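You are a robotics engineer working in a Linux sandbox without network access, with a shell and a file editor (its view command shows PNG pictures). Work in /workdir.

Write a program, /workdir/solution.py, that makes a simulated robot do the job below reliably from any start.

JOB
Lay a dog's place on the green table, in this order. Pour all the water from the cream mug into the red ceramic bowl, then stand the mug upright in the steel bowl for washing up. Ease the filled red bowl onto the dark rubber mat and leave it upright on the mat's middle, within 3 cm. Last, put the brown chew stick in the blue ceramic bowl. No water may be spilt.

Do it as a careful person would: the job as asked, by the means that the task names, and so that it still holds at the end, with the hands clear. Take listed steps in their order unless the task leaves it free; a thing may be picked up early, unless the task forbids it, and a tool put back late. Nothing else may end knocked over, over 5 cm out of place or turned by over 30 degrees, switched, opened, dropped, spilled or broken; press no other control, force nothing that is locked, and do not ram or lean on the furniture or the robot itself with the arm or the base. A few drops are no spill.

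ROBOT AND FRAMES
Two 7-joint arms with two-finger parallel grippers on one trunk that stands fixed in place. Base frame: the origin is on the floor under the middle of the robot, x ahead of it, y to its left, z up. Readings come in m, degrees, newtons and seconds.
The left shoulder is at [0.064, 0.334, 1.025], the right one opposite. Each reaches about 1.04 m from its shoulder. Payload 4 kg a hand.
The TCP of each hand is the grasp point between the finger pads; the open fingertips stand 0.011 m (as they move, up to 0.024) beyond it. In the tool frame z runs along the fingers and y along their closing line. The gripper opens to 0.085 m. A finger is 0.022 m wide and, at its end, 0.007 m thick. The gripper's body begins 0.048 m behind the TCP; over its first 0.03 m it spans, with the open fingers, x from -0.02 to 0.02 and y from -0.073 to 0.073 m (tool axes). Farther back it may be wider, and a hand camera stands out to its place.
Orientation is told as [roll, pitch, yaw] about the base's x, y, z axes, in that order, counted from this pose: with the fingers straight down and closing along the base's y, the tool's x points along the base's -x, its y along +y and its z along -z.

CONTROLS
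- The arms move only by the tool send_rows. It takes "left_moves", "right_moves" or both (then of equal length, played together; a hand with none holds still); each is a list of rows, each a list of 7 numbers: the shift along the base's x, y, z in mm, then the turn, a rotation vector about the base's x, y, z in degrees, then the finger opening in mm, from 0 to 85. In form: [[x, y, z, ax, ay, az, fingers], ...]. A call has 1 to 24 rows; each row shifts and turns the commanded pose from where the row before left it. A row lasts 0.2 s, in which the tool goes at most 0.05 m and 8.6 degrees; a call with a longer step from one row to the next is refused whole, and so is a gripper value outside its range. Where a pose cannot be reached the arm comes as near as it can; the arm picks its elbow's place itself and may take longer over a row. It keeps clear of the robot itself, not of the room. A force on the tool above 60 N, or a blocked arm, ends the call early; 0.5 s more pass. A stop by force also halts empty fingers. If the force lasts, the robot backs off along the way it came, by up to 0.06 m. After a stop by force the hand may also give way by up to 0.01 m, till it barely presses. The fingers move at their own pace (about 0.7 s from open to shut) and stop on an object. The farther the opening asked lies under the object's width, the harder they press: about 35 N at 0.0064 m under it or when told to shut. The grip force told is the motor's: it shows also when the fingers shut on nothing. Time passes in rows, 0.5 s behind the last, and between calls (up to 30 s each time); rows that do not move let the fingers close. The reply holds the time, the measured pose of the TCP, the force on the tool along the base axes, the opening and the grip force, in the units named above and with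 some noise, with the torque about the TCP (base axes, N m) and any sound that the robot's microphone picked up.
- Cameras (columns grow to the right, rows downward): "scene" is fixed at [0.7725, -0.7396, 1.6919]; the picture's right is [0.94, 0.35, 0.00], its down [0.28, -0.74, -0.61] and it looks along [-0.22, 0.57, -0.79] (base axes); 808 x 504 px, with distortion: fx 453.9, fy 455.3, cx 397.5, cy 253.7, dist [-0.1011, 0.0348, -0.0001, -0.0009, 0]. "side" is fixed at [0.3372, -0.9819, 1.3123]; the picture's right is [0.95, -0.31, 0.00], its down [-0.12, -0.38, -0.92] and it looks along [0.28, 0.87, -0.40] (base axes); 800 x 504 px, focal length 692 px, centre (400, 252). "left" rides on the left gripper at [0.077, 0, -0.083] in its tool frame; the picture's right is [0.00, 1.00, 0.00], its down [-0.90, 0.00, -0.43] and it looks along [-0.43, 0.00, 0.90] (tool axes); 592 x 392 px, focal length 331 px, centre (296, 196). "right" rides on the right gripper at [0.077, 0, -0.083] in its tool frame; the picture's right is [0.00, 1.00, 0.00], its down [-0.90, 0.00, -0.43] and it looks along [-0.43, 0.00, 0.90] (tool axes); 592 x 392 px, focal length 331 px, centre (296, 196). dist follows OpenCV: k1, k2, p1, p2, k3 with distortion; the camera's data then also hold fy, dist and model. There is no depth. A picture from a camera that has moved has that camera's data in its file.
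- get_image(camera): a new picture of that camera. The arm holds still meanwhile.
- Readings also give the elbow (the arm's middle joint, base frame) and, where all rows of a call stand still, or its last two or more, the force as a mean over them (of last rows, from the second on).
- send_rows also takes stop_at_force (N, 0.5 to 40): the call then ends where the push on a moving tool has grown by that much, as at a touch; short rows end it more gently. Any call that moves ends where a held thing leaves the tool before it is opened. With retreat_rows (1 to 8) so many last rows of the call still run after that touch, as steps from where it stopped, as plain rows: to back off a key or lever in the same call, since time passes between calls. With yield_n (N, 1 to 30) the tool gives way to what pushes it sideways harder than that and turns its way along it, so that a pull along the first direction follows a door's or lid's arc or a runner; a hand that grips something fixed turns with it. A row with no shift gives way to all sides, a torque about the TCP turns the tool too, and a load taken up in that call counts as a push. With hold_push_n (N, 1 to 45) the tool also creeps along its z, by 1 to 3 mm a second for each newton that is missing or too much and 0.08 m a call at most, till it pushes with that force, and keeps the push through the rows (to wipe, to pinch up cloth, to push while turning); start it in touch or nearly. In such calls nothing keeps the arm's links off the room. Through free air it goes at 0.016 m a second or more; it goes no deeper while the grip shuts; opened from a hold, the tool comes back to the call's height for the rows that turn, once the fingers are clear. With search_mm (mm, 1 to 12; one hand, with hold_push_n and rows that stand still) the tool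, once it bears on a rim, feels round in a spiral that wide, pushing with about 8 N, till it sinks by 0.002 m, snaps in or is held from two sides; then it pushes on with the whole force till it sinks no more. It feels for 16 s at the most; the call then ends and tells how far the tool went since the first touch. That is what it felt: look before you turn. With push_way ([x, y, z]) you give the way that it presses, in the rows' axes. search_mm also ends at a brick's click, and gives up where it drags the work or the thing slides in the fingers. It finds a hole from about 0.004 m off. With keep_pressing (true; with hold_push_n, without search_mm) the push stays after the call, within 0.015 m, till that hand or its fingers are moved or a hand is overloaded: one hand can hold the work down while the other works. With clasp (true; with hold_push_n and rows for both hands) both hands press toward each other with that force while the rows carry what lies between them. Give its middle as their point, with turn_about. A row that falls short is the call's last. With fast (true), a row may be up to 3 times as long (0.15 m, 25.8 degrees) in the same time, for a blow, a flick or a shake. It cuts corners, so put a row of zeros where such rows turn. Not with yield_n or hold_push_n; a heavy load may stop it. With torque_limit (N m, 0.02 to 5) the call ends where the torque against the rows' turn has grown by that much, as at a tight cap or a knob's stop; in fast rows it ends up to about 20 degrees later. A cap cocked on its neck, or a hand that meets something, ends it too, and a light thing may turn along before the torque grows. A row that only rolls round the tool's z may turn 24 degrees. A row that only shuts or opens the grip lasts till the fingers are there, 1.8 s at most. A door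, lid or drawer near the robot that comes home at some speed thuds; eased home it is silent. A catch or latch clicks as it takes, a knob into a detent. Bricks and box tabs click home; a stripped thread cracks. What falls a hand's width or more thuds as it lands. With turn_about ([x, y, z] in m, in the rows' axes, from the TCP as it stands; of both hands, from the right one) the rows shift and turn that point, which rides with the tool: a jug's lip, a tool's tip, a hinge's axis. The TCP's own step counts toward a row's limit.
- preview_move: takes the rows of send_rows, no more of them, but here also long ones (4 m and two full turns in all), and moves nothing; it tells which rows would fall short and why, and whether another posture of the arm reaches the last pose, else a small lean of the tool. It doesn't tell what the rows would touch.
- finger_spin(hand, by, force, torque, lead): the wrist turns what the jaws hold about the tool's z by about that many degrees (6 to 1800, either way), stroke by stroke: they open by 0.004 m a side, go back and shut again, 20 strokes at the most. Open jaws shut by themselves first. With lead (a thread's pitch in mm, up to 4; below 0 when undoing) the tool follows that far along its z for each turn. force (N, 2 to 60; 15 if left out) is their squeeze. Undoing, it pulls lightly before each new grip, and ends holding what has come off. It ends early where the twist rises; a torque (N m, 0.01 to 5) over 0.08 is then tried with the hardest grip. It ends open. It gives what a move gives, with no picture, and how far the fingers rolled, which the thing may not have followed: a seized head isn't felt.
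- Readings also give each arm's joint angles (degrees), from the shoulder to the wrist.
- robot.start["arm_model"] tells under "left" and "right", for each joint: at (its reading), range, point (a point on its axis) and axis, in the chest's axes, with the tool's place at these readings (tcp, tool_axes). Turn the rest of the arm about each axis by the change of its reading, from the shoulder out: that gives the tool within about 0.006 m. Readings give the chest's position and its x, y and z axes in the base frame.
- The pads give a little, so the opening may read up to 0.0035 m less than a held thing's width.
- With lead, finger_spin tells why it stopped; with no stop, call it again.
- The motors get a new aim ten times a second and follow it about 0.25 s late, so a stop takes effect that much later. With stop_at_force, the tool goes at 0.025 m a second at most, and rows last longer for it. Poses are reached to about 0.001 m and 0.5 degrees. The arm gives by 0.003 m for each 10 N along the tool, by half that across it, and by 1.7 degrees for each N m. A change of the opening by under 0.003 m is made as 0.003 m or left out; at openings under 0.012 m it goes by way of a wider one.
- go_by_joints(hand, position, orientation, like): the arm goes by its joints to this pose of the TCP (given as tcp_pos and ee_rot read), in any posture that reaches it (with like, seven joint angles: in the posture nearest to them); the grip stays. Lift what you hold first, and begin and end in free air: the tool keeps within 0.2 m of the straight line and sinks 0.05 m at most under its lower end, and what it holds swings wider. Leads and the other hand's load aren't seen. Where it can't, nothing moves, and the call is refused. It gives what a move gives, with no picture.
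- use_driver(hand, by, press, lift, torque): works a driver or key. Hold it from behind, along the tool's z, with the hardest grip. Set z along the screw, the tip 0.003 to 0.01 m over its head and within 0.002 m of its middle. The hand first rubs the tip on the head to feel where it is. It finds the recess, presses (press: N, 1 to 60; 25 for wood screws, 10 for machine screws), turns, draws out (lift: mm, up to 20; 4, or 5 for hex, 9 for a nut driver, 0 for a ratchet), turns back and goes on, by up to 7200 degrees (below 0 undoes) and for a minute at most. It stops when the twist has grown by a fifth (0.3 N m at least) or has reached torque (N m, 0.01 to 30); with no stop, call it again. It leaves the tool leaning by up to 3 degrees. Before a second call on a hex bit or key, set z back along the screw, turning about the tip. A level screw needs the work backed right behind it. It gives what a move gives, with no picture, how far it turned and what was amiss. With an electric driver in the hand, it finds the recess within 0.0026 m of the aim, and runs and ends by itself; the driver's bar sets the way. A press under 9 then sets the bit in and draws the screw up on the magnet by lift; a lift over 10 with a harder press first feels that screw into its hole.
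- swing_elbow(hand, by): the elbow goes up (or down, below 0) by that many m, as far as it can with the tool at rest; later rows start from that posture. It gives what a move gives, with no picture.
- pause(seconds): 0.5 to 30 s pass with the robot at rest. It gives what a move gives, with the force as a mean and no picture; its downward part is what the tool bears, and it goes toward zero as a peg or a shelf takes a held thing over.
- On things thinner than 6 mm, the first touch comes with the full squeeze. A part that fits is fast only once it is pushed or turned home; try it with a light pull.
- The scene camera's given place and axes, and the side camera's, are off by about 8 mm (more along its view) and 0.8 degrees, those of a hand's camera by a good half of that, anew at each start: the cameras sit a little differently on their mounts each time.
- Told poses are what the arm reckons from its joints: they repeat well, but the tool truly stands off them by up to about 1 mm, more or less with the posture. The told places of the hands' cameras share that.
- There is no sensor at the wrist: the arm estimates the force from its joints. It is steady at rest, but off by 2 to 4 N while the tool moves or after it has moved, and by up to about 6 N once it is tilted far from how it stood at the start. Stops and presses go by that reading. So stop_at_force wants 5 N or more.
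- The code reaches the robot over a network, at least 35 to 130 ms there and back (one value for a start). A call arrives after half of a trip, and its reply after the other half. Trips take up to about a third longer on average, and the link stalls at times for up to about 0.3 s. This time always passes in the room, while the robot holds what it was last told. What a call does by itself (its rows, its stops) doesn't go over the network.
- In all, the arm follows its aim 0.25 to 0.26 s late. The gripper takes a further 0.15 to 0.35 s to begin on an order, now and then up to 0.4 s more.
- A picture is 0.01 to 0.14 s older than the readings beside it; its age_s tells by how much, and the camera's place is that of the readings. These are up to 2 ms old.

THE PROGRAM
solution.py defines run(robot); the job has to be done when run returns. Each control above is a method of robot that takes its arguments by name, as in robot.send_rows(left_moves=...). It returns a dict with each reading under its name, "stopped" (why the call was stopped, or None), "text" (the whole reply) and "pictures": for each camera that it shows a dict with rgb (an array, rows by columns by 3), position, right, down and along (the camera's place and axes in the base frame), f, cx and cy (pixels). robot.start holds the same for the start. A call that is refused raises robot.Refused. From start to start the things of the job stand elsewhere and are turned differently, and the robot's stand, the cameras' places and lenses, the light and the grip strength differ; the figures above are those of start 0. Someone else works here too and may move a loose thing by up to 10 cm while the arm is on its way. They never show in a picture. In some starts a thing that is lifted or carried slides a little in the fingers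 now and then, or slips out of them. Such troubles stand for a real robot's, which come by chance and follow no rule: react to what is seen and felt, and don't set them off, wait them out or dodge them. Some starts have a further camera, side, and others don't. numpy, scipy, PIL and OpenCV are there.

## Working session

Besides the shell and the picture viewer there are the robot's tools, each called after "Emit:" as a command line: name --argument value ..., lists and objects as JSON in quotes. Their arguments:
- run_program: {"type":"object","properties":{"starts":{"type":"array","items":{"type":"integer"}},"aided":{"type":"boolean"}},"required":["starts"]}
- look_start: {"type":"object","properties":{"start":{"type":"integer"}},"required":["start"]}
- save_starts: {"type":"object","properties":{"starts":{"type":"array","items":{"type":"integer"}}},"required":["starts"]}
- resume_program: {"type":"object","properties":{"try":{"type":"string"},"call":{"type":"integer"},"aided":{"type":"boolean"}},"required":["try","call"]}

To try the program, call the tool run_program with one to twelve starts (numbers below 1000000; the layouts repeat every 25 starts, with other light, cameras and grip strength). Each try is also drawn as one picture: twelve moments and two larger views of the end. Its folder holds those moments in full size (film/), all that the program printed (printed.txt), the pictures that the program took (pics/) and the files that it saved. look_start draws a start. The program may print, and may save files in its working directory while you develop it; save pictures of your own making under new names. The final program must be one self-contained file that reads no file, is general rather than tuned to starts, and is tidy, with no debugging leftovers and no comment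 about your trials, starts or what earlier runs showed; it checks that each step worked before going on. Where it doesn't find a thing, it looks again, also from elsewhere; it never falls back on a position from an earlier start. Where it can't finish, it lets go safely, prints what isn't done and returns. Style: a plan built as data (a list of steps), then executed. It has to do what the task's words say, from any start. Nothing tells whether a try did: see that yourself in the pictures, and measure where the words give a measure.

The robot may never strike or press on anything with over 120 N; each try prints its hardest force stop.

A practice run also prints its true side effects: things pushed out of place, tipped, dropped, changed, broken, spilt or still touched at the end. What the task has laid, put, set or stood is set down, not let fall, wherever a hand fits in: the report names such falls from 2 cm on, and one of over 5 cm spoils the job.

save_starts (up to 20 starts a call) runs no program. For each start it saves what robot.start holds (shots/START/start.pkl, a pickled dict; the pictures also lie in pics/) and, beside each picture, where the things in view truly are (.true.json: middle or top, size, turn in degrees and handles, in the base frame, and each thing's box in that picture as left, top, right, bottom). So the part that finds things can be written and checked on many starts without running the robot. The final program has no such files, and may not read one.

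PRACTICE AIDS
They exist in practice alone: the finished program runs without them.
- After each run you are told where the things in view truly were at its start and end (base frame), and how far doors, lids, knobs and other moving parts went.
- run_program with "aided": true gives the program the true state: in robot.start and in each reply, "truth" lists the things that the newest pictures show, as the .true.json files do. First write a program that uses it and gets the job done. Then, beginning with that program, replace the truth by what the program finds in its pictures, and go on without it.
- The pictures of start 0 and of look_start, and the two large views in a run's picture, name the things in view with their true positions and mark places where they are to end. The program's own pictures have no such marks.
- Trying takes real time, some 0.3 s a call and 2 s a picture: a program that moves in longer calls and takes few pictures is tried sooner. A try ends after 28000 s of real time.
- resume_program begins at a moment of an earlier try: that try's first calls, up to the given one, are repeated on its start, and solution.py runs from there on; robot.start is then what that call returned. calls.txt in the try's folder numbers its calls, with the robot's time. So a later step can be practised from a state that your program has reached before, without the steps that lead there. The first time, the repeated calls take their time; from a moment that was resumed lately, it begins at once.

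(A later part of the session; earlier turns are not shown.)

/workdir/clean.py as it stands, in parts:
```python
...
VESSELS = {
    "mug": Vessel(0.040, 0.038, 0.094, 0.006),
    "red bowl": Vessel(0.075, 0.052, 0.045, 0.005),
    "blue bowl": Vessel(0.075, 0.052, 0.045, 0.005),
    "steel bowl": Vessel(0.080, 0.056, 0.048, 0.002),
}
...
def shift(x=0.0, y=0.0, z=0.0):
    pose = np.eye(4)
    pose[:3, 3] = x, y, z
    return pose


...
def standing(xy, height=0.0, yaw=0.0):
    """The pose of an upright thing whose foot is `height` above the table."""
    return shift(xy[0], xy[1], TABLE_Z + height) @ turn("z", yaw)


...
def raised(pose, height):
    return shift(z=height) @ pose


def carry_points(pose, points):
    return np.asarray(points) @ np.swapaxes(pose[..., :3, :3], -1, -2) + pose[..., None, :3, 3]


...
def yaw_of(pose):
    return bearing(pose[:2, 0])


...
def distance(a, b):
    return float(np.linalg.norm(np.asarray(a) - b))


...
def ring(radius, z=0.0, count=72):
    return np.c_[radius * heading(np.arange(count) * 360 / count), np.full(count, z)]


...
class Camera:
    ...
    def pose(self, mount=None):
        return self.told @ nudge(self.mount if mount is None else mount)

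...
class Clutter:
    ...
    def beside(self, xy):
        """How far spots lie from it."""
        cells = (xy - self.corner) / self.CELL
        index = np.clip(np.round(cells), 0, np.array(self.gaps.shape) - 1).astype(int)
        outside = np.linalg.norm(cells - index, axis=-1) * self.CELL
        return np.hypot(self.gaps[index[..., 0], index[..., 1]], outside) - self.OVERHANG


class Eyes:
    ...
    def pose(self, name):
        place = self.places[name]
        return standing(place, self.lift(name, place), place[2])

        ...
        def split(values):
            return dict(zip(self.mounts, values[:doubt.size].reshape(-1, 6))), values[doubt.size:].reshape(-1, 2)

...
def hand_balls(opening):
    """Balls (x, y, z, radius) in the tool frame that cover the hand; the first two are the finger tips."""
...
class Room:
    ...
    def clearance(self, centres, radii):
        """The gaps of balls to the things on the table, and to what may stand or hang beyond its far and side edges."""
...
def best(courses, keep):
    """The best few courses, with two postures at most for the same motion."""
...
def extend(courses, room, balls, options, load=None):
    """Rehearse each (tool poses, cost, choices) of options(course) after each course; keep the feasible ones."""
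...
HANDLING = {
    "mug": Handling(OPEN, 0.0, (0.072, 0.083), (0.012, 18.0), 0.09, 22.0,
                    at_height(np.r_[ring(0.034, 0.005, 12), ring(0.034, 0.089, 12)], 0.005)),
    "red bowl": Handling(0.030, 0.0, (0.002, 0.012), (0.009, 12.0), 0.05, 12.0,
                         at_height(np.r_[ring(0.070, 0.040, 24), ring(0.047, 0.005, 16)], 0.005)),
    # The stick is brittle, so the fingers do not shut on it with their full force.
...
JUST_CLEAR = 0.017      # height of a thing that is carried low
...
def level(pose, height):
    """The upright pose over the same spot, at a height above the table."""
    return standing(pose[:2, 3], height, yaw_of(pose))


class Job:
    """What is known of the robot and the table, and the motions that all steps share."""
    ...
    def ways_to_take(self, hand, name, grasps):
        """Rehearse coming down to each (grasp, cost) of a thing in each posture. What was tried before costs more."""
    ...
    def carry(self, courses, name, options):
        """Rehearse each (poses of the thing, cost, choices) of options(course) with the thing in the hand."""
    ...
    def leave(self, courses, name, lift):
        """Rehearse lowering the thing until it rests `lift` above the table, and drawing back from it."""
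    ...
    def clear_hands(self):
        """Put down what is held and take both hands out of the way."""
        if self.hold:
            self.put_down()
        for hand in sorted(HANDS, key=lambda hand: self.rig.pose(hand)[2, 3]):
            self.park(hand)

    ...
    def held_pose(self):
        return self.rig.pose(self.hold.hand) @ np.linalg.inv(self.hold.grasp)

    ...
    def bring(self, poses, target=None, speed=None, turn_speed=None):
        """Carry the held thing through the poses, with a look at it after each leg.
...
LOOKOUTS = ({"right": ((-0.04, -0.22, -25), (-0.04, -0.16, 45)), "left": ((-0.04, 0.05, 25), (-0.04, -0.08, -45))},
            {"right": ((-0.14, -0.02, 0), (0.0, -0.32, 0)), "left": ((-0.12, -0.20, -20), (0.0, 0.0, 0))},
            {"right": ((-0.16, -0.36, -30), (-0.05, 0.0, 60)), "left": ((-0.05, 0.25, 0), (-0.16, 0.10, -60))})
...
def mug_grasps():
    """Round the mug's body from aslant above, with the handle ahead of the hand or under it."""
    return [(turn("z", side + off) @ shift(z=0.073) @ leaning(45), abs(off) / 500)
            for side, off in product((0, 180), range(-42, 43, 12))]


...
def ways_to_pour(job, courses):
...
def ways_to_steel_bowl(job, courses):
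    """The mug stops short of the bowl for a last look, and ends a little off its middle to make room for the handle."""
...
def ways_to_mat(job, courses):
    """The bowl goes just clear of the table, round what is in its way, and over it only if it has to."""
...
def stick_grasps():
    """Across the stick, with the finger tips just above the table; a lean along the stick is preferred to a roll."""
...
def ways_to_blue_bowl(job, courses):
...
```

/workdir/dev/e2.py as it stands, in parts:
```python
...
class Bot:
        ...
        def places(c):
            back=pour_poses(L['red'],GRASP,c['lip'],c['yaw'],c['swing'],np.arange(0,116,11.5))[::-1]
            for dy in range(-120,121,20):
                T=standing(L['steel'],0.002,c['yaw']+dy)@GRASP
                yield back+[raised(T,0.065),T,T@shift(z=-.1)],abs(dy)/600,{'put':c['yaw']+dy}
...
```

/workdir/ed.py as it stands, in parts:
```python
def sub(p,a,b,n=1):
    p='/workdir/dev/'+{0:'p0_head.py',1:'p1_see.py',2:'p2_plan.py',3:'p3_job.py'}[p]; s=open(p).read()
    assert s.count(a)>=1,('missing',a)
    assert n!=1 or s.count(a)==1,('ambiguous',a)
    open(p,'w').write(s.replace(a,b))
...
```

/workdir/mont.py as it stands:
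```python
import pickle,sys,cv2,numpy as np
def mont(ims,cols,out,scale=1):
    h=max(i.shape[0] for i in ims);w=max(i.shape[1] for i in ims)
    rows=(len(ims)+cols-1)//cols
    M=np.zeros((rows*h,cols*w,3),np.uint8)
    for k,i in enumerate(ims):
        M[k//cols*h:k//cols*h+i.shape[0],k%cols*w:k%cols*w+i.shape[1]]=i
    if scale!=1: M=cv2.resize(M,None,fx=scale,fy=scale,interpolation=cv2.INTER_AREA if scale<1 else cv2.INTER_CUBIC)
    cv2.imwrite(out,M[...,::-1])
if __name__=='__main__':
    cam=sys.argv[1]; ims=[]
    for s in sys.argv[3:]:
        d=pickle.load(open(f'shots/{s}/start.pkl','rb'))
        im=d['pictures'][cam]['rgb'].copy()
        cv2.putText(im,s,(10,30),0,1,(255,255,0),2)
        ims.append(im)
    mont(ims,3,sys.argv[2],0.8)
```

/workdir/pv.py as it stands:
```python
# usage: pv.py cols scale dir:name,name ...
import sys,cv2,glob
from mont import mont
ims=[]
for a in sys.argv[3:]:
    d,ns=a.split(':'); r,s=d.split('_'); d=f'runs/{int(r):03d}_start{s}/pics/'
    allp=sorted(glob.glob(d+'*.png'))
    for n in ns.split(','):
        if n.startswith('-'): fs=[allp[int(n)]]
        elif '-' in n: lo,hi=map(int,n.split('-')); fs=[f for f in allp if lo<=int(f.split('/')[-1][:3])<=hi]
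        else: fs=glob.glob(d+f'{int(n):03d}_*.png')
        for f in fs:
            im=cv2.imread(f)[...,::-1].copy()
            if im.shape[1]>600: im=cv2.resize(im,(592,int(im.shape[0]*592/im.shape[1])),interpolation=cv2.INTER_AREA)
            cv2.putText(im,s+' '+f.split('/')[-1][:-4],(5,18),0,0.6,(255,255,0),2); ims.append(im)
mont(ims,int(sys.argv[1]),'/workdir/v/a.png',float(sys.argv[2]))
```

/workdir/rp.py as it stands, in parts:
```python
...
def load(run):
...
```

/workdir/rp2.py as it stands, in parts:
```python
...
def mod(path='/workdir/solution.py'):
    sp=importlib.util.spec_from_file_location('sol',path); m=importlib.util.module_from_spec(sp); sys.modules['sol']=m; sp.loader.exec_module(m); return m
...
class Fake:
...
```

```bash
cd /workdir && for f in rp2.py t5.py t6.py rob.py build.sh dev/devwrap.py dev/hook_drop.py ed.py; do echo "### $f"; cat $f; done; nproc
```

```text
### rp2.py
# offline replay of the first surveys of a clean run from its pictures
import sys,glob,json,pickle,cv2,numpy as np,importlib.util
def mod(path='/workdir/solution.py'):
    sp=importlib.util.spec_from_file_location('sol',path); m=importlib.util.module_from_spec(sp); sys.modules['sol']=m; sp.loader.exec_module(m); return m
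class End(BaseException): pass
class Fake:
    class Refused(Exception): pass
    def __init__(s,run,start):
        s.start=pickle.load(open(f'shots/{start}/start.pkl','rb'))
        s.pics=[f for f in sorted(glob.glob(f'runs/{run}_start{start}/pics/*.png')) if not f.split('/')[-1].startswith('000')]
    def go_by_joints(s,hand,position,orientation,like):
        print('  gbj',hand,np.round(position,3),np.round(like))
        return {f'{hand}_tcp_pos':position,f'{hand}_ee_rot':orientation,f'{hand}_joint angles':like,'stopped':None}
    def get_image(s,camera):
        f=s.pics.pop(0); assert camera in f,(camera,f)
        p=json.load(open(f[:-4]+'.json')); p['rgb']=cv2.imread(f)[...,::-1].copy()
        return {'pictures':{camera:p},'stopped':None}
    def send_rows(s,**k): raise End()
if __name__=='__main__':
    m=mod(); f=Fake(*sys.argv[1:3]); job=m.Job(f)
    print(json.load(open(f'shots/{sys.argv[2]}/pics/000_scene.true.json')))
    for k in range(2):
        m.survey_table(job)
        print({n:np.round(p,3).tolist() for n,p in job.eyes.places.items()},job.eyes.table)
        for hand in m.HANDS:
            a=job.ways_to_take(hand,'mug',m.mug_grasps())
            b=m.ways_to_pour(job,m.best(a,40)); c=m.ways_to_steel_bowl(job,b)
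            print(hand,len(a),len(b),len(c),[(round(x.ease,2),round(x.cost,2)) for x in m.best(c,5)])
        cv2.imwrite(f'v/clut{k}.png',cv2.resize((np.clip(job.eyes.clutter.gaps,0,0.1)*2550).astype(np.uint8),None,fx=4,fy=4))
### t5.py
import sys,glob,io,contextlib,numpy as np
from rp2 import mod,Fake
def at(f,d,first): f.pics=[p for p in sorted(glob.glob(d+'/pics/*.png')) if int(p.split('/')[-1][:3])>=first]
def quiet(fn,*a):
    with contextlib.redirect_stdout(io.StringIO()): return fn(*a)
m=mod('/workdir/clean.py')
for run,start,firsts in (('038','50111',(46,80,118,144,170,196,225)),('029','20818',(45,)),('029','21022',(48,)),('038','50319',(52,))):
    f=Fake(run,start); job=m.Job(f); quiet(m.survey_table,job); job.eyes.fallen.add('mug')
    for first in firsts:
        at(f,f'runs/{run}_start{start}',first); print(start,first,'missing',quiet(job.survey,m.LOOKOUTS[0]))
f=Fake('038','50801'); job=m.Job(f); quiet(m.survey_table,job); job.eyes.fallen.add('red bowl')
for first in (75,120,159,227):
    at(f,'runs/038_start50801',first); print(50801,first,'missing',quiet(job.survey,m.LOOKOUTS[0]))
cs=[x for h in m.HANDS for x in m.ways_to_blue_bowl(job,m.best(job.ways_to_take(h,'stick',m.stick_grasps()),40))]
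for b in m.best(cs,60)[::10]: print(b.arm.hand,'ease %.2f cost %.2f roll %.0f'%(b.ease,b.cost,np.degrees(np.arcsin(abs(b.grasp[2,1])))))
### t6.py
import io,contextlib,numpy as np
from rp2 import mod,Fake,End
from scipy.spatial.transform import Rotation as R
m=mod('/workdir/solution.py')
class Kin(Fake):
    def send_rows(s,**k):
        hand=[x for x in k if x.endswith('_moves')][0][:-6]; rig=s.job.rig
        pose,q=rig.pose(hand),rig.joints(hand)[None]
        for r in k[hand+'_moves']:
            pose[:3,3]+=np.array(r[:3])/1000; pose[:3,:3]=R.from_rotvec(r[3:6],degrees=True).as_matrix()@pose[:3,:3]
            for _ in range(4): q,_=rig.arms[hand].step(q,pose[None])
        return {hand+'_tcp_pos':pose[:3,3].tolist(),hand+'_ee_rot':R.from_matrix((pose@m.turn('y',180))[:3,:3]).as_euler('xyz',degrees=True).tolist(),
                hand+'_joint angles':np.degrees(q[0]).tolist(),hand+'_opening':max(r[6]/1000,0.078),'stopped':None}
f=Kin('046','70304'); job=f.job=m.Job(f)
b0=m.best
def best(cs,keep):
    r=b0(cs,keep)
    if keep==8: print('planned',[(c.arm.hand,round(c.ease,2),round(c.cost,2)) for c in r[:4]],file=__import__('sys').stderr)
    return r
m.best=best
with contextlib.redirect_stdout(io.StringIO()):
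    m.survey_table(job); job.take('mug',m.mug_grasps(),lambda c:m.ways_to_steel_bowl(job,m.ways_to_pour(job,c)))
h=job.hold; print({n:np.round(p,3).tolist() for n,p in job.eyes.places.items()})
print(h.hand,np.round(h.first_grasp[:3,3],4),np.round(h.grasp[:3,3],4),np.round(np.degrees(job.rig.joints(h.hand))))
cs=m.ways_to_pour(job,job.here(h.hand)); print(len(cs),[round(c.ease,2) for c in b0(cs,5)])
### rob.py
from rp2 import *
import io,contextlib
m=mod(sys.argv[1]); C=sum((pickle.load(open(f'/tmp/c{i}.pkl','rb')) for i in (1,2,3)),[])
f=Fake('034','41011'); job=m.Job(f)
with contextlib.redirect_stdout(io.StringIO()): job.clear_hands()
parked=dict(job.rig.state); res=[]
for c in C:
    e=job.eyes; e.places=c['places']; e.table=c['table']; e.clutter.corner=c['corner']; e.clutter.gaps=c['gaps']; n=c['name']; job.hold=None
    if len(sys.argv)>3 and n not in sys.argv[3]: continue
    gr,on={'mug':(m.mug_grasps,lambda c:m.ways_to_steel_bowl(job,m.ways_to_pour(job,c))),'red bowl':(m.bowl_grasps,lambda c:m.ways_to_mat(job,c)),'stick':(m.stick_grasps,lambda c:m.ways_to_blue_bowl(job,c))}[n]
    ex=m.extend
    def tag(cs):
        return [m.replace(x,choices={**x.choices,'q':x.joints}) for x in cs]
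    cs=[x for h in m.HANDS for x in on(tag(m.best(job.ways_to_take(h,n,gr()),40)))]
    if not cs: print(c['start'],n,'NONE',flush=True); continue
    b=m.best(cs,1)[0]; tool=m.raised(e.pose(n)@b.grasp,m.JUST_CLEAR); q=b['q'][None]
    for _ in range(5): q,_=b.arm.step(q,tool[None])
    ok=[]
    for p in (-4,4):
        g=b.grasp@m.turn('y',p); job.hold=m.Hold(n,b.arm.hand,b.grasp,g)
        r=on([m.Course(b.arm,q[0],tool,g)]); ok.append(round(float(m.best(r,1)[0].ease),2) if r else 0)
    lean=np.degrees(np.arcsin(abs(b.grasp[2,1])))
    print(c['start'],n,b.arm.hand,'ease %.2f cost %.2f roll %.0f'%(b.ease,b.cost,lean),ok,flush=True); res.append((n,ok))
### build.sh
#!/bin/sh
cd /workdir
cat dev/p0_head.py dev/p1_see.py dev/p2_plan.py dev/p3_job.py > clean.py
if [ "$1" = final ]; then cp clean.py solution.py; else cat clean.py dev/devwrap.py > solution.py; fi
python3 -m py_compile solution.py
### dev/devwrap.py


# ==== development wrapper: logs every call ====
_real_run = run
def run(robot):
    import pickle, time, traceback, builtins, resource, os
    out = open('log.pkl', 'wb'); n = [0]
    def put(entry): pickle.dump(entry, out); out.flush(); n[0] += 1
    def strip(rep):
        r = dict(rep)
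        r['pictures'] = {c: {**{k: v for k, v in p.items() if k != 'rgb'}, 'png': cv2.imencode('.png', p['rgb'])[1]} for c, p in rep.get('pictures', {}).items()}
        return r
    class Proxy:
        Refused = robot.Refused
        start = {k: v for k, v in robot.start.items() if k != 'truth'}
        def __getattr__(s, name):
            def f(**kw):
                try: rep = getattr(robot, name)(**kw)
                except robot.Refused as e:
                    put((name, kw, {'refused': str(e)})); print('  refused %s: %s' % (name, str(e)[:60])); raise
                put((name, kw, strip(rep)))
                if rep.get("stopped") and "as much as was asked" not in rep["stopped"]: print('  stop: %s' % rep['stopped'][:150])
                for k, v in rep.items():
                    if 'sound' in k or 'hear' in k: print('  %s: %s' % (k, v))
                return {k: v for k, v in rep.items() if k != 'truth'}
            return f
    put(('start', {}, strip(robot.start)))
    def pr(*a):
        t = ' '.join(map(str, a))
        builtins.print('[%d]' % (n[0] - 1), t if t.startswith(('  ', 'giv', 'not')) else t[:5], end='\n' if t.startswith(('  ', 'giv', 'not')) else ' ', flush=True)
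    globals()['print'] = pr
    _lal = Job.look_at_load
    def lal(job):
        g = job.hold.grasp; v = _lal(job)
        if job.hold.grasp is not g:
            p = Path([g, job.hold.grasp]); pr('  slide %s %.1f mm %.1f deg' % (job.hold.name, np.linalg.norm(p.shifts) * 1000, np.degrees(np.linalg.norm(p.turns))))
        return v
    Job.look_at_load = lal
    if 'dev_hooks' in globals(): dev_hooks()
    t0 = time.time()
    try: _real_run(Proxy())
    except Exception: builtins.print(traceback.format_exc()[-1500:])
    finally:
        builtins.print('real %.0f s, cpu %.0f s, %d MB' % (time.time() - t0, time.process_time(), resource.getrusage(0).ru_maxrss // 1024))
### dev/hook_drop.py


def dev_hooks():
    import os
    start = int(os.getcwd().split('start')[-1].split('_')[0].split('/')[0])
    kind = start % 2
    if kind == 0: del PLAN[1:4]
    else: del PLAN[3:]
    done = []
    _home = Job.set_home
    def set_home(job):
        if not done:
            done.append(1)
            rig, hand = job.rig, job.hold.hand
            if start % 4 == 3: rig.move(hand, [shift(0.012, -0.012) @ rig.pose(hand)])
            print('  EMULATED drop of the', job.hold.name)
            rig.grip(hand, HANDLING[job.hold.name].opening); rig.grip(hand, HANDLING[job.hold.name].grip)
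            job.look_at_load()
        _home(job)
    Job.set_home = set_home
### ed.py
def sub(p,a,b,n=1):
    p='/workdir/dev/'+{0:'p0_head.py',1:'p1_see.py',2:'p2_plan.py',3:'p3_job.py'}[p]; s=open(p).read()
    assert s.count(a)>=1,('missing',a)
    assert n!=1 or s.count(a)==1,('ambiguous',a)
    open(p,'w').write(s.replace(a,b))
def between(p,a,b,new):
    p='/workdir/dev/'+{0:'p0_head.py',1:'p1_see.py',2:'p2_plan.py',3:'p3_job.py'}[p]; s=open(p).read()
    i=s.index(a); j=s.index(b,i); open(p,'w').write(s[:i]+new+s[j:])
2
```

```bash
cd /workdir && cat > t10.py <<'EOF'
import sys,glob,io,contextlib,pickle,numpy as np
from rp2 import mod,Fake
def at(f,d,first): f.pics=[p for p in sorted(glob.glob(d+'/pics/*.png')) if int(p.split('/')[-1][:3])>=first]
def quiet(fn,*a):
    with contextlib.redirect_stdout(io.StringIO()): return fn(*a)
m=mod('/workdir/clean.py')
f=Fake('048','80818'); job=m.Job(f); quiet(m.survey_table,job)
print({n:np.round(p,3).tolist() for n,p in job.eyes.places.items()},job.eyes.table)
job.eyes.fallen.add('mug')
at(f,'runs/048_start80818',48); print('missing',quiet(job.survey,m.LOOKOUTS[0]))
print({n:np.round(p,3).tolist() for n,p in job.eyes.places.items()},job.eyes.table)
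e=job.eyes
pickle.dump([dict(start='80818b',name='mug',places=e.places,table=e.table,corner=e.clutter.corner,gaps=e.clutter.gaps)],open('/tmp/c4.pkl','wb'))
for hand in m.HANDS:
    a=job.ways_to_take(hand,'mug',m.mug_grasps())
    b=m.ways_to_pour(job,m.best(a,40)); c=m.ways_to_steel_bowl(job,b)
    print(hand,len(a),len(b),len(c),[(round(x.ease,2),round(x.cost,2)) for x in m.best(a,5)])
    room=job.room(hand,'mug'); B=m.HANDLING['mug'].balls
    print([round(float(room.clearance(m.carry_points(m.raised(e.pose('mug'),h),B[:,:3]),B[:,3]).min()),4) for h in (0,.017,.03,.04,.05,.063)])
EOF
python3 t10.py; ls /tmp/c?.pkl; python3 pv.py 3 1 048_80818:39,48,52,58,61,49
```

```text
{'steel bowl': [0.685, 0.09, 0.0], 'blue bowl': [0.789, -0.113, 0.0], 'mat': [0.463, 0.071, 89.772], 'red bowl': [0.545, -0.247, 0.0], 'mug': [0.401, -0.181, 180.0], 'stick': [0.662, -0.067, 90.514]} [[ 0.322 -0.333]
 [ 0.888  0.518]]
missing []
{'steel bowl': [0.685, 0.09, 0.0], 'blue bowl': [0.789, -0.113, 0.0], 'mat': [0.463, 0.071, 89.661], 'red bowl': [0.547, -0.247, 0.0], 'mug': [0.44, -0.209, 168.0], 'stick': [0.662, -0.067, 90.69]} [[ 0.322 -0.333]
 [ 0.888  0.518]]
right 22 0 0 [(np.float64(1.0), 0.06), (np.float64(1.0), 0.06), (np.float64(1.0), 0.08), (np.float64(1.0), 0.08), (np.float64(0.69), 0.04)]
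[-0.0007, -0.0007, -0.0007, -0.0007, 0.0059, 0.0184]
left 30 0 0 [(np.float64(1.0), 0.01), (np.float64(1.0), 0.01), (np.float64(1.0), 0.01), (np.float64(1.0), 0.01), (np.float64(1.0), 0.04)]
[-0.0007, -0.0007, -0.0007, -0.0007, 0.0059, 0.0184]
/tmp/c1.pkl
/tmp/c2.pkl
/tmp/c3.pkl
/tmp/c4.pkl
```

View /workdir/v/a.png

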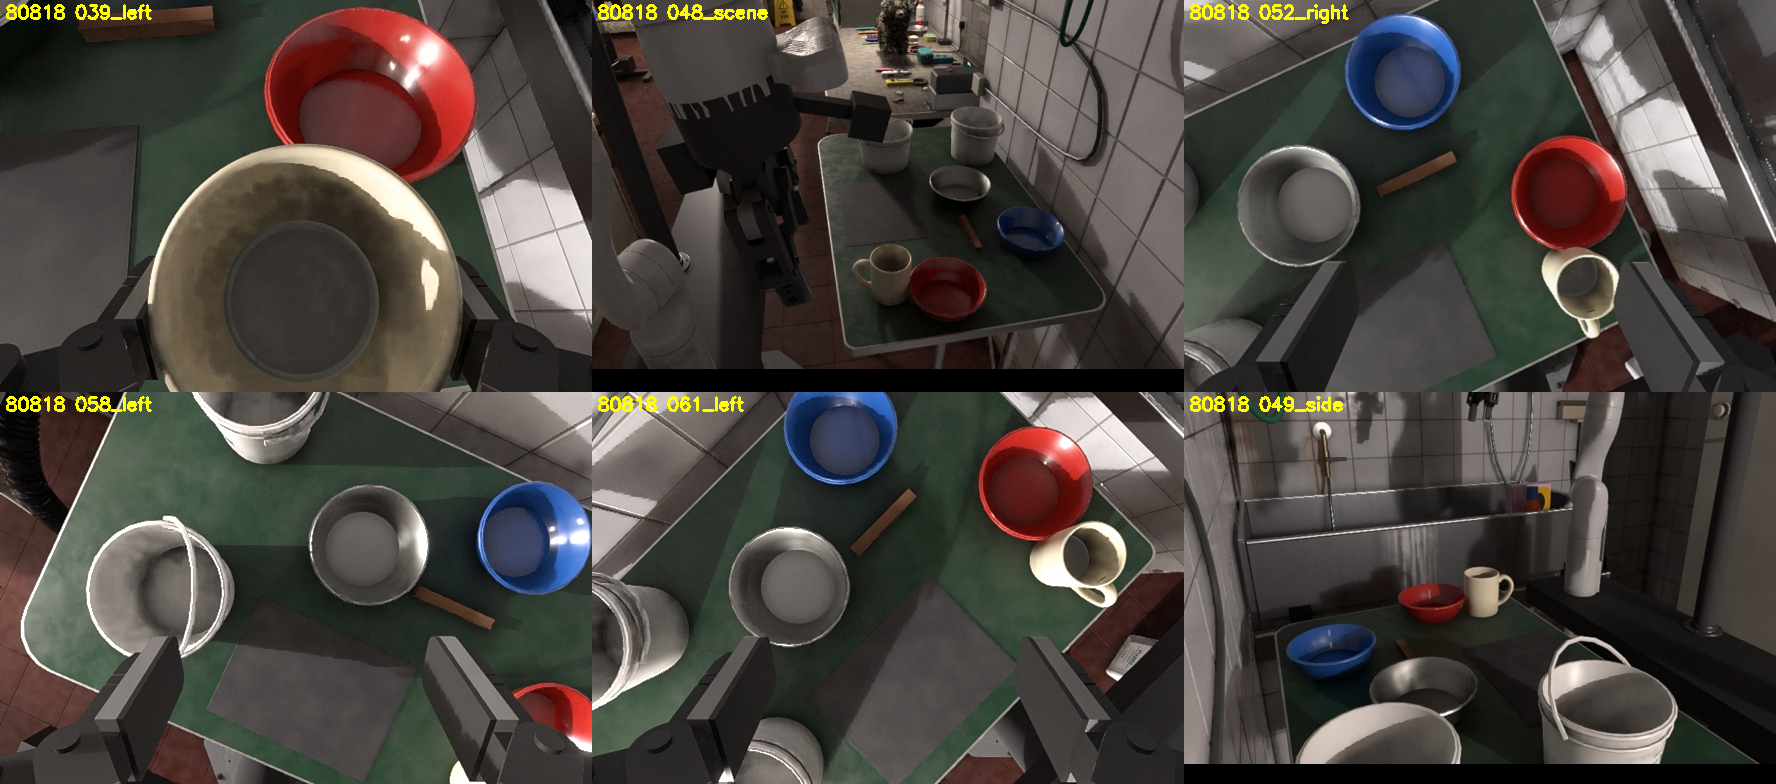

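```bash
cd /workdir && cat fz.py cache.py; python3 - <<'EOF'
import pickle,collections
for i in (1,2,3):
    C=pickle.load(open(f'/tmp/c{i}.pkl','rb')); print(i,len(C),collections.Counter(c['name'] for c in C),sorted({int(c['start'])%25 for c in C}))
EOF
grep -l "left the tool\|slipped out" runs/*/printed.txt | wc -l; ls runs | wc -l
```

```text
from rp import *
import sys,os
for d in sorted(glob.glob('runs/01[3-9]_*')+glob.glob('runs/02*')):
    if not os.path.exists(d+'/log.pkl'): continue
    L=load(d.split('/')[1]); S={}; out=[]
    for i,(n,k,r) in enumerate(L):
        S.update(r)
        if n=='send_rows' and 'refused' not in r:
            hand='left' if 'left_moves' in k else 'right'
            if S[hand+'_opening']<0.011:
                out.append('%.1f%s'%(S[hand+'_wrist_force'][2],'s' if r['stopped'] else ''))
    if out: print(d[5:],' '.join(out))
from rp2 import *
import io,contextlib,copy
m=mod('old/final_v3.py'); out=[]
for d in sorted(glob.glob(sys.argv[1])):
    run,start=d[5:8],d.split('start')[-1]
    f=Fake(run,start); names=[p.split('_')[-1][:-4] for p in f.pics]; allp=list(f.pics); job=m.Job(f)
    for i in [i for i in range(len(names)) if names[i:i+6]==['scene','side','right','right','left','left']][:-1]:
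        f.pics=allp[i:i+6]
        with contextlib.redirect_stdout(io.StringIO()):
            job.clear_hands(); job.survey(m.LOOKOUTS[0])
        e=job.eyes; todo=[n for n in m.HOMES if n in e.places and not e.lift(n,e.places[n])]
        if todo: out.append(dict(start=start,name=todo[0],places=copy.deepcopy(e.places),table=e.table.copy(),corner=e.clutter.corner,gaps=e.clutter.gaps))
pickle.dump(out,open(sys.argv[2],'wb')); print(len(out))
1 59 Counter({'stick': 21, 'red bowl': 20, 'mug': 18}) [0, 2, 4, 5, 7, 8, 10, 11, 13, 14, 16, 19, 20, 21, 22, 23, 24]
2 43 Counter({'mug': 15, 'red bowl': 15, 'stick': 13}) [1, 3, 6, 9, 11, 12, 15, 17, 18, 20, 22, 24]
3 43 Counter({'stick': 17, 'mug': 13, 'red bowl': 13}) [0, 2, 6, 8, 10, 11, 13, 14, 19, 20, 21, 22]
21
211
```

```bash
cd /workdir && python3 - <<'EOF'
from ed import sub
sub(3,'''    def ways_to_take(self, hand, name, grasps):
        """Rehearse coming down to each (grasp, cost) of a thing in each posture. What was tried before costs more."""
        arm, thing = self.rig.arms[hand], self.eyes.pose(name)
''','''    def lifted(self, hand, name, pose):
        """The pose of a thing once it is just clear of its place, and drawn away from whatever it stands against."""
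        balls, steps = HANDLING[name].balls, [ring(radius, JUST_CLEAR, 12) for radius in (0.0, 0.008, 0.016, 0.024)]
        poses = np.array([shift(*step) @ pose for step in np.concatenate(steps)])
        gaps = self.room(hand, name).clearance(carry_points(poses, balls[:, :3]), balls[:, 3]).min(axis=1)
        return poses[np.minimum(gaps, 0.006).argmax()]

    def ways_to_take(self, hand, name, grasps):
        """Rehearse each (grasp, cost) of a thing in each posture, up to its lifting. What was tried costs more."""
        arm, thing = self.rig.arms[hand], self.eyes.pose(name)
''')
sub(3,'''        return extend(list(entered.values()), self.room(hand, name), hand_balls(HANDLING[name].opening),
                      lambda course: [([thing @ course.grasp], 0.0, {})])
''','''        courses = list(entered.values())
        for goal in (thing, self.lifted(hand, name, thing)):
            courses = extend(courses, self.room(hand, name), hand_balls(HANDLING[name].opening),
                             lambda course: [([goal @ course.grasp], 0.0, {})])
        return courses
''')
sub(3,"self.bring([raised(self.held_pose(), JUST_CLEAR)], speed=0.015)","self.bring([self.lifted(hand, name, self.held_pose())], speed=0.015)")
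EOF
./build.sh final; python3 t10.py
cat > fuzz.py <<'EOF'
# plan offline with the thing dropped somewhere along its route; usage: fuzz.py FILE part NAME [n]
from rp2 import *
import io,contextlib,copy,time
m=mod(sys.argv[1]); C=sum((pickle.load(open(f'/tmp/c{i}.pkl','rb')) for i in (1,2,3)),[])
f=Fake('034','41011'); job=m.Job(f)
with contextlib.redirect_stdout(io.StringIO()): job.clear_hands()
GOAL={'mug':'red bowl','red bowl':'mat','stick':'blue bowl'}
def body(n,p):
    "discs (x,y,r) that a thing covers"
    P=m.standing(p,0,p[2])
    if n=='stick': return [(*(P@[x,0,0,1])[:2],0.008) for x in np.linspace(-.052,.052,14)]
    if n=='mug': return [(*p[:2],0.040),(*(P@[.067,0,0,1])[:2],0.01)]
    return [(*p[:2],m.VESSELS[n].radius)]
def settle(n,p,places):
    for _ in range(200):
        worst=(0,None)
        for o,q in places.items():
            if o in (n,'mat'): continue
            slack=0.013 if 'stick' in (n,o) and 'mug' not in (n,o) else 0
            for a in body(n,p):
                for b in body(o,q):
                    d=np.subtract(a[:2],b[:2]); g=np.linalg.norm(d)-a[2]-b[2]+slack
                    if g<worst[0]: worst=(g,d/np.linalg.norm(d))
        if worst[0]>-2e-4: return p
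        p[:2]-=worst[0]*worst[1]
def cases(name,count):
    rng=np.random.default_rng(5); cs=[c for c in C if c['name']==name]; out=[]
    while len(out)<count:
        c=copy.deepcopy(cs[rng.integers(len(cs))]); pl=c['places']; a=pl[name].copy()
        part=rng.uniform(0,1); p=a.copy(); p[:2]+=part*(pl[GOAL[name]][:2]-a[:2])+rng.normal(0,0.015,2)
        p[2]+=rng.normal(0,25)+part*rng.uniform(-90,90)
        if any(m.distance(p[:2],pl[b][:2])<0.07 for b in m.VESSELS if b!=name): continue
        if settle(name,p,pl) is None: continue
        job.eyes.clutter.corner=c['corner']; job.eyes.clutter.gaps=c['gaps']
        if min(job.eyes.clutter.beside(np.array(d[:2]))-d[2] for d in body(name,p))<0: continue
        if (p[:2]<c['table'][0]+0.04).any() or (p[:2]>c['table'][1]-0.06).any(): continue
        pl[name]=p; out.append(c)
    return out
def setup(c):
    e=job.eyes; e.places=c['places']; e.table=c['table']; e.clutter.corner=c['corner']; e.clutter.gaps=c['gaps']; job.hold=None
def plans(n):
    return {'mug':(m.mug_grasps,lambda c:m.ways_to_steel_bowl(job,m.ways_to_pour(job,c))),'red bowl':(m.bowl_grasps,lambda c:m.ways_to_mat(job,c)),'stick':(m.stick_grasps,lambda c:m.ways_to_blue_bowl(job,c))}[n]
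if __name__=='__main__':
    n=sys.argv[2]; only=[int(x) for x in sys.argv[4].split(',')] if len(sys.argv)>4 else None
    for i,c in enumerate(cases(n,int(sys.argv[3]))):
        if only and i not in only: continue
        setup(c); gr,on=plans(n); t=time.time()
        takes=[job.ways_to_take(h,n,gr()) for h in m.HANDS]
        cs=[x for a in takes for x in on(m.best(a,40))]
        B=m.HANDLING[n].balls; gap=job.room('left',n).clearance(m.carry_points(job.eyes.pose(n),B[:,:3]),B[:,3]).min()
        b=m.best(cs,1)
        print(i,c['start'],np.round(c['places'][n],3),'gap %.3f'%gap,[len(a) for a in takes],'%s ease %.2f cost %.2f'%(b[0].arm.hand,b[0].ease,b[0].cost) if b else 'NONE','%.0fs'%(time.time()-t),flush=True)
EOF
export OMP_NUM_THREADS=1 OPENBLAS_NUM_THREADS=1
(timeout 540 python3 fuzz.py clean.py mug 60 > /tmp/f_mug.txt 2>&1 &) ; timeout 260 python3 fuzz.py clean.py stick 60 > /tmp/f_stick.txt 2>&1;  timeout 260 python3 fuzz.py clean.py "red bowl" 40 > /tmp/f_bowl.txt 2>&1; for f in mug stick bowl; do echo $f $(wc -l < /tmp/f_$f.txt); grep -a "NONE\|Error" /tmp/f_$f.txt; done
```

```text
{'steel bowl': [0.685, 0.09, 0.0], 'blue bowl': [0.789, -0.113, 0.0], 'mat': [0.463, 0.071, 89.772], 'red bowl': [0.545, -0.247, 0.0], 'mug': [0.401, -0.181, 180.0], 'stick': [0.662, -0.067, 90.514]} [[ 0.322 -0.333]
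 [ 0.888  0.518]]
missing []
{'steel bowl': [0.685, 0.09, 0.0], 'blue bowl': [0.789, -0.113, 0.0], 'mat': [0.463, 0.071, 89.661], 'red bowl': [0.547, -0.247, 0.0], 'mug': [0.44, -0.209, 168.0], 'stick': [0.662, -0.067, 90.69]} [[ 0.322 -0.333]
 [ 0.888  0.518]]
right 22 38 60 [(np.float64(1.0), 0.06), (np.float64(1.0), 0.06), (np.float64(1.0), 0.08), (np.float64(1.0), 0.08), (np.float64(0.69), 0.04)]
[-0.0007, -0.0007, -0.0007, -0.0007, 0.0059, 0.0184]
left 30 37 60 [(np.float64(1.0), 0.01), (np.float64(1.0), 0.01), (np.float64(1.0), 0.01), (np.float64(1.0), 0.01), (np.float64(1.0), 0.04)]
[-0.0007, -0.0007, -0.0007, -0.0007, 0.0059, 0.0184]
mug 60
stick 60
0 40519 [ 8.36000e-01 -3.00000e-02  2.11565e+02] gap -0.008 [0, 0] NONE 3s
1 40313 [ 0.749 -0.19  14.858] gap -0.001 [9, 0] NONE 2s
2 2000 [ 0.894 -0.349 -6.249] gap 0.006 [30, 0] NONE 2s
14 13019 [ 8.3700e-01 -5.5000e-02  1.9679e+02] gap 0.013 [133, 0] NONE 3s
19 20 [  0.809  -0.145 -22.764] gap -0.004 [0, 10] NONE 3s
27 8010 [ 8.30000e-01 -5.00000e-02  1.36333e+02] gap -0.008 [0, 0] NONE 2s
31 20203 [  0.871  -0.238 -21.29 ] gap -0.002 [9, 0] NONE 2s
39 20306 [ 0.918 -0.2   14.138] gap -0.008 [0, 0] NONE 1s
45 20920 [ 0.801 -0.151 -4.032] gap -0.004 [146, 135] NONE 3s
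48 40621 [  0.795  -0.23  184.456] gap -0.006 [9, 0] NONE 2s
bowl 40
```

```bash
cd /workdir && cat > t11.py <<'EOF'
import sys; sys.argv=['x','clean.py']+sys.argv[1:]
from fuzz import *
only=[int(x) for x in sys.argv[2].split(',')]; tiles=[]
for i,c in enumerate(cases('stick',60)):
    if i not in only: continue
    setup(c); n='stick'
    takes=[m.best(job.ways_to_take(h,n,m.stick_grasps()),40) for h in m.HANDS]
    up=[job.carry(a,n,lambda c:[([m.level(c.thing,m.OVER_BOWLS)],0.0,{})]) for a in takes]
    def opt(course):
        for t in range(-120,121,15): yield [m.standing(job.eyes.places['blue bowl'],m.OVER_BOWLS,m.yaw_of(course.thing)+t)],0,{}
    ov=[job.carry(a,n,opt) for a in up]
    lv=[job.leave(a,n,0.016) for a in ov]
    L=job.lifted('left',n,job.eyes.pose(n))
    print(i,[len(a) for a in takes],[len(a) for a in up],[len(a) for a in ov],[len(a) for a in lv],np.round(L[:2,3]-c['places'][n][:2],3),np.round(c['table'],2).tolist(),np.round(c['places']['blue bowl'][:2],2))
    im=np.full((420,330,3),255,np.uint8); P=lambda xy:(int((0.35-xy[1])*350),int((1.2-xy[0])*350))
    cv2.rectangle(im,P(c['table'][0]),P(c['table'][1]),(0,128,0))
    for o,q in c['places'].items():
        if o!='mat':
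            for d in body(o,q): cv2.circle(im,P(d),int(d[2]*350),(255,0,0) if o=='blue bowl' else (0,0,0))
    cv2.putText(im,str(i),(5,20),0,0.7,(0,0,255),2); tiles.append(im)
while len(tiles)%5: tiles.append(tiles[0]*0)
cv2.imwrite('v/a.png',np.vstack([np.hstack(tiles[k:k+5]) for k in range(0,len(tiles),5)]))
EOF
python3 t11.py 0,1,2,14,19,27,31,39,45,48
```

```text
0 [0, 0] [0, 0] [0, 0] [0, 0] [ 0.008 -0.014] [[0.37, -0.22], [0.93, 0.63]] [0.8  0.03]
1 [2, 0] [2, 0] [20, 0] [0, 0] [ 0.    -0.008] [[0.33, -0.33], [0.89, 0.51]] [ 0.74 -0.11]
2 [6, 0] [6, 0] [42, 0] [0, 0] [-0.008  0.   ] [[0.42, -0.48], [0.99, 0.37]] [ 0.89 -0.26]
14 [26, 0] [26, 0] [153, 0] [0, 0] [0. 0.] [[0.37, -0.22], [0.93, 0.62]] [0.8  0.03]
19 [0, 2] [0, 2] [0, 14] [0, 0] [-0.014 -0.008] [[0.38, -0.28], [0.94, 0.56]] [ 0.84 -0.07]
27 [0, 0] [0, 0] [0, 0] [0, 0] [-0.024  0.   ] [[0.37, -0.22], [0.93, 0.62]] [0.86 0.02]
31 [2, 0] [2, 0] [14, 0] [0, 0] [-0.014 -0.008] [[0.42, -0.37], [0.98, 0.47]] [ 0.86 -0.15]
39 [0, 0] [0, 0] [0, 0] [0, 0] [ 0.    -0.024] [[0.42, -0.35], [0.98, 0.5]] [ 0.89 -0.13]
45 [34, 32] [34, 30] [227, 159] [0, 0] [-0.008 -0.014] [[0.38, -0.28], [0.95, 0.56]] [ 0.84 -0.07]
48 [2, 0] [2, 0] [15, 0] [0, 0] [-0.008 -0.014] [[0.37, -0.4], [0.93, 0.44]] [ 0.8  -0.15]
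```

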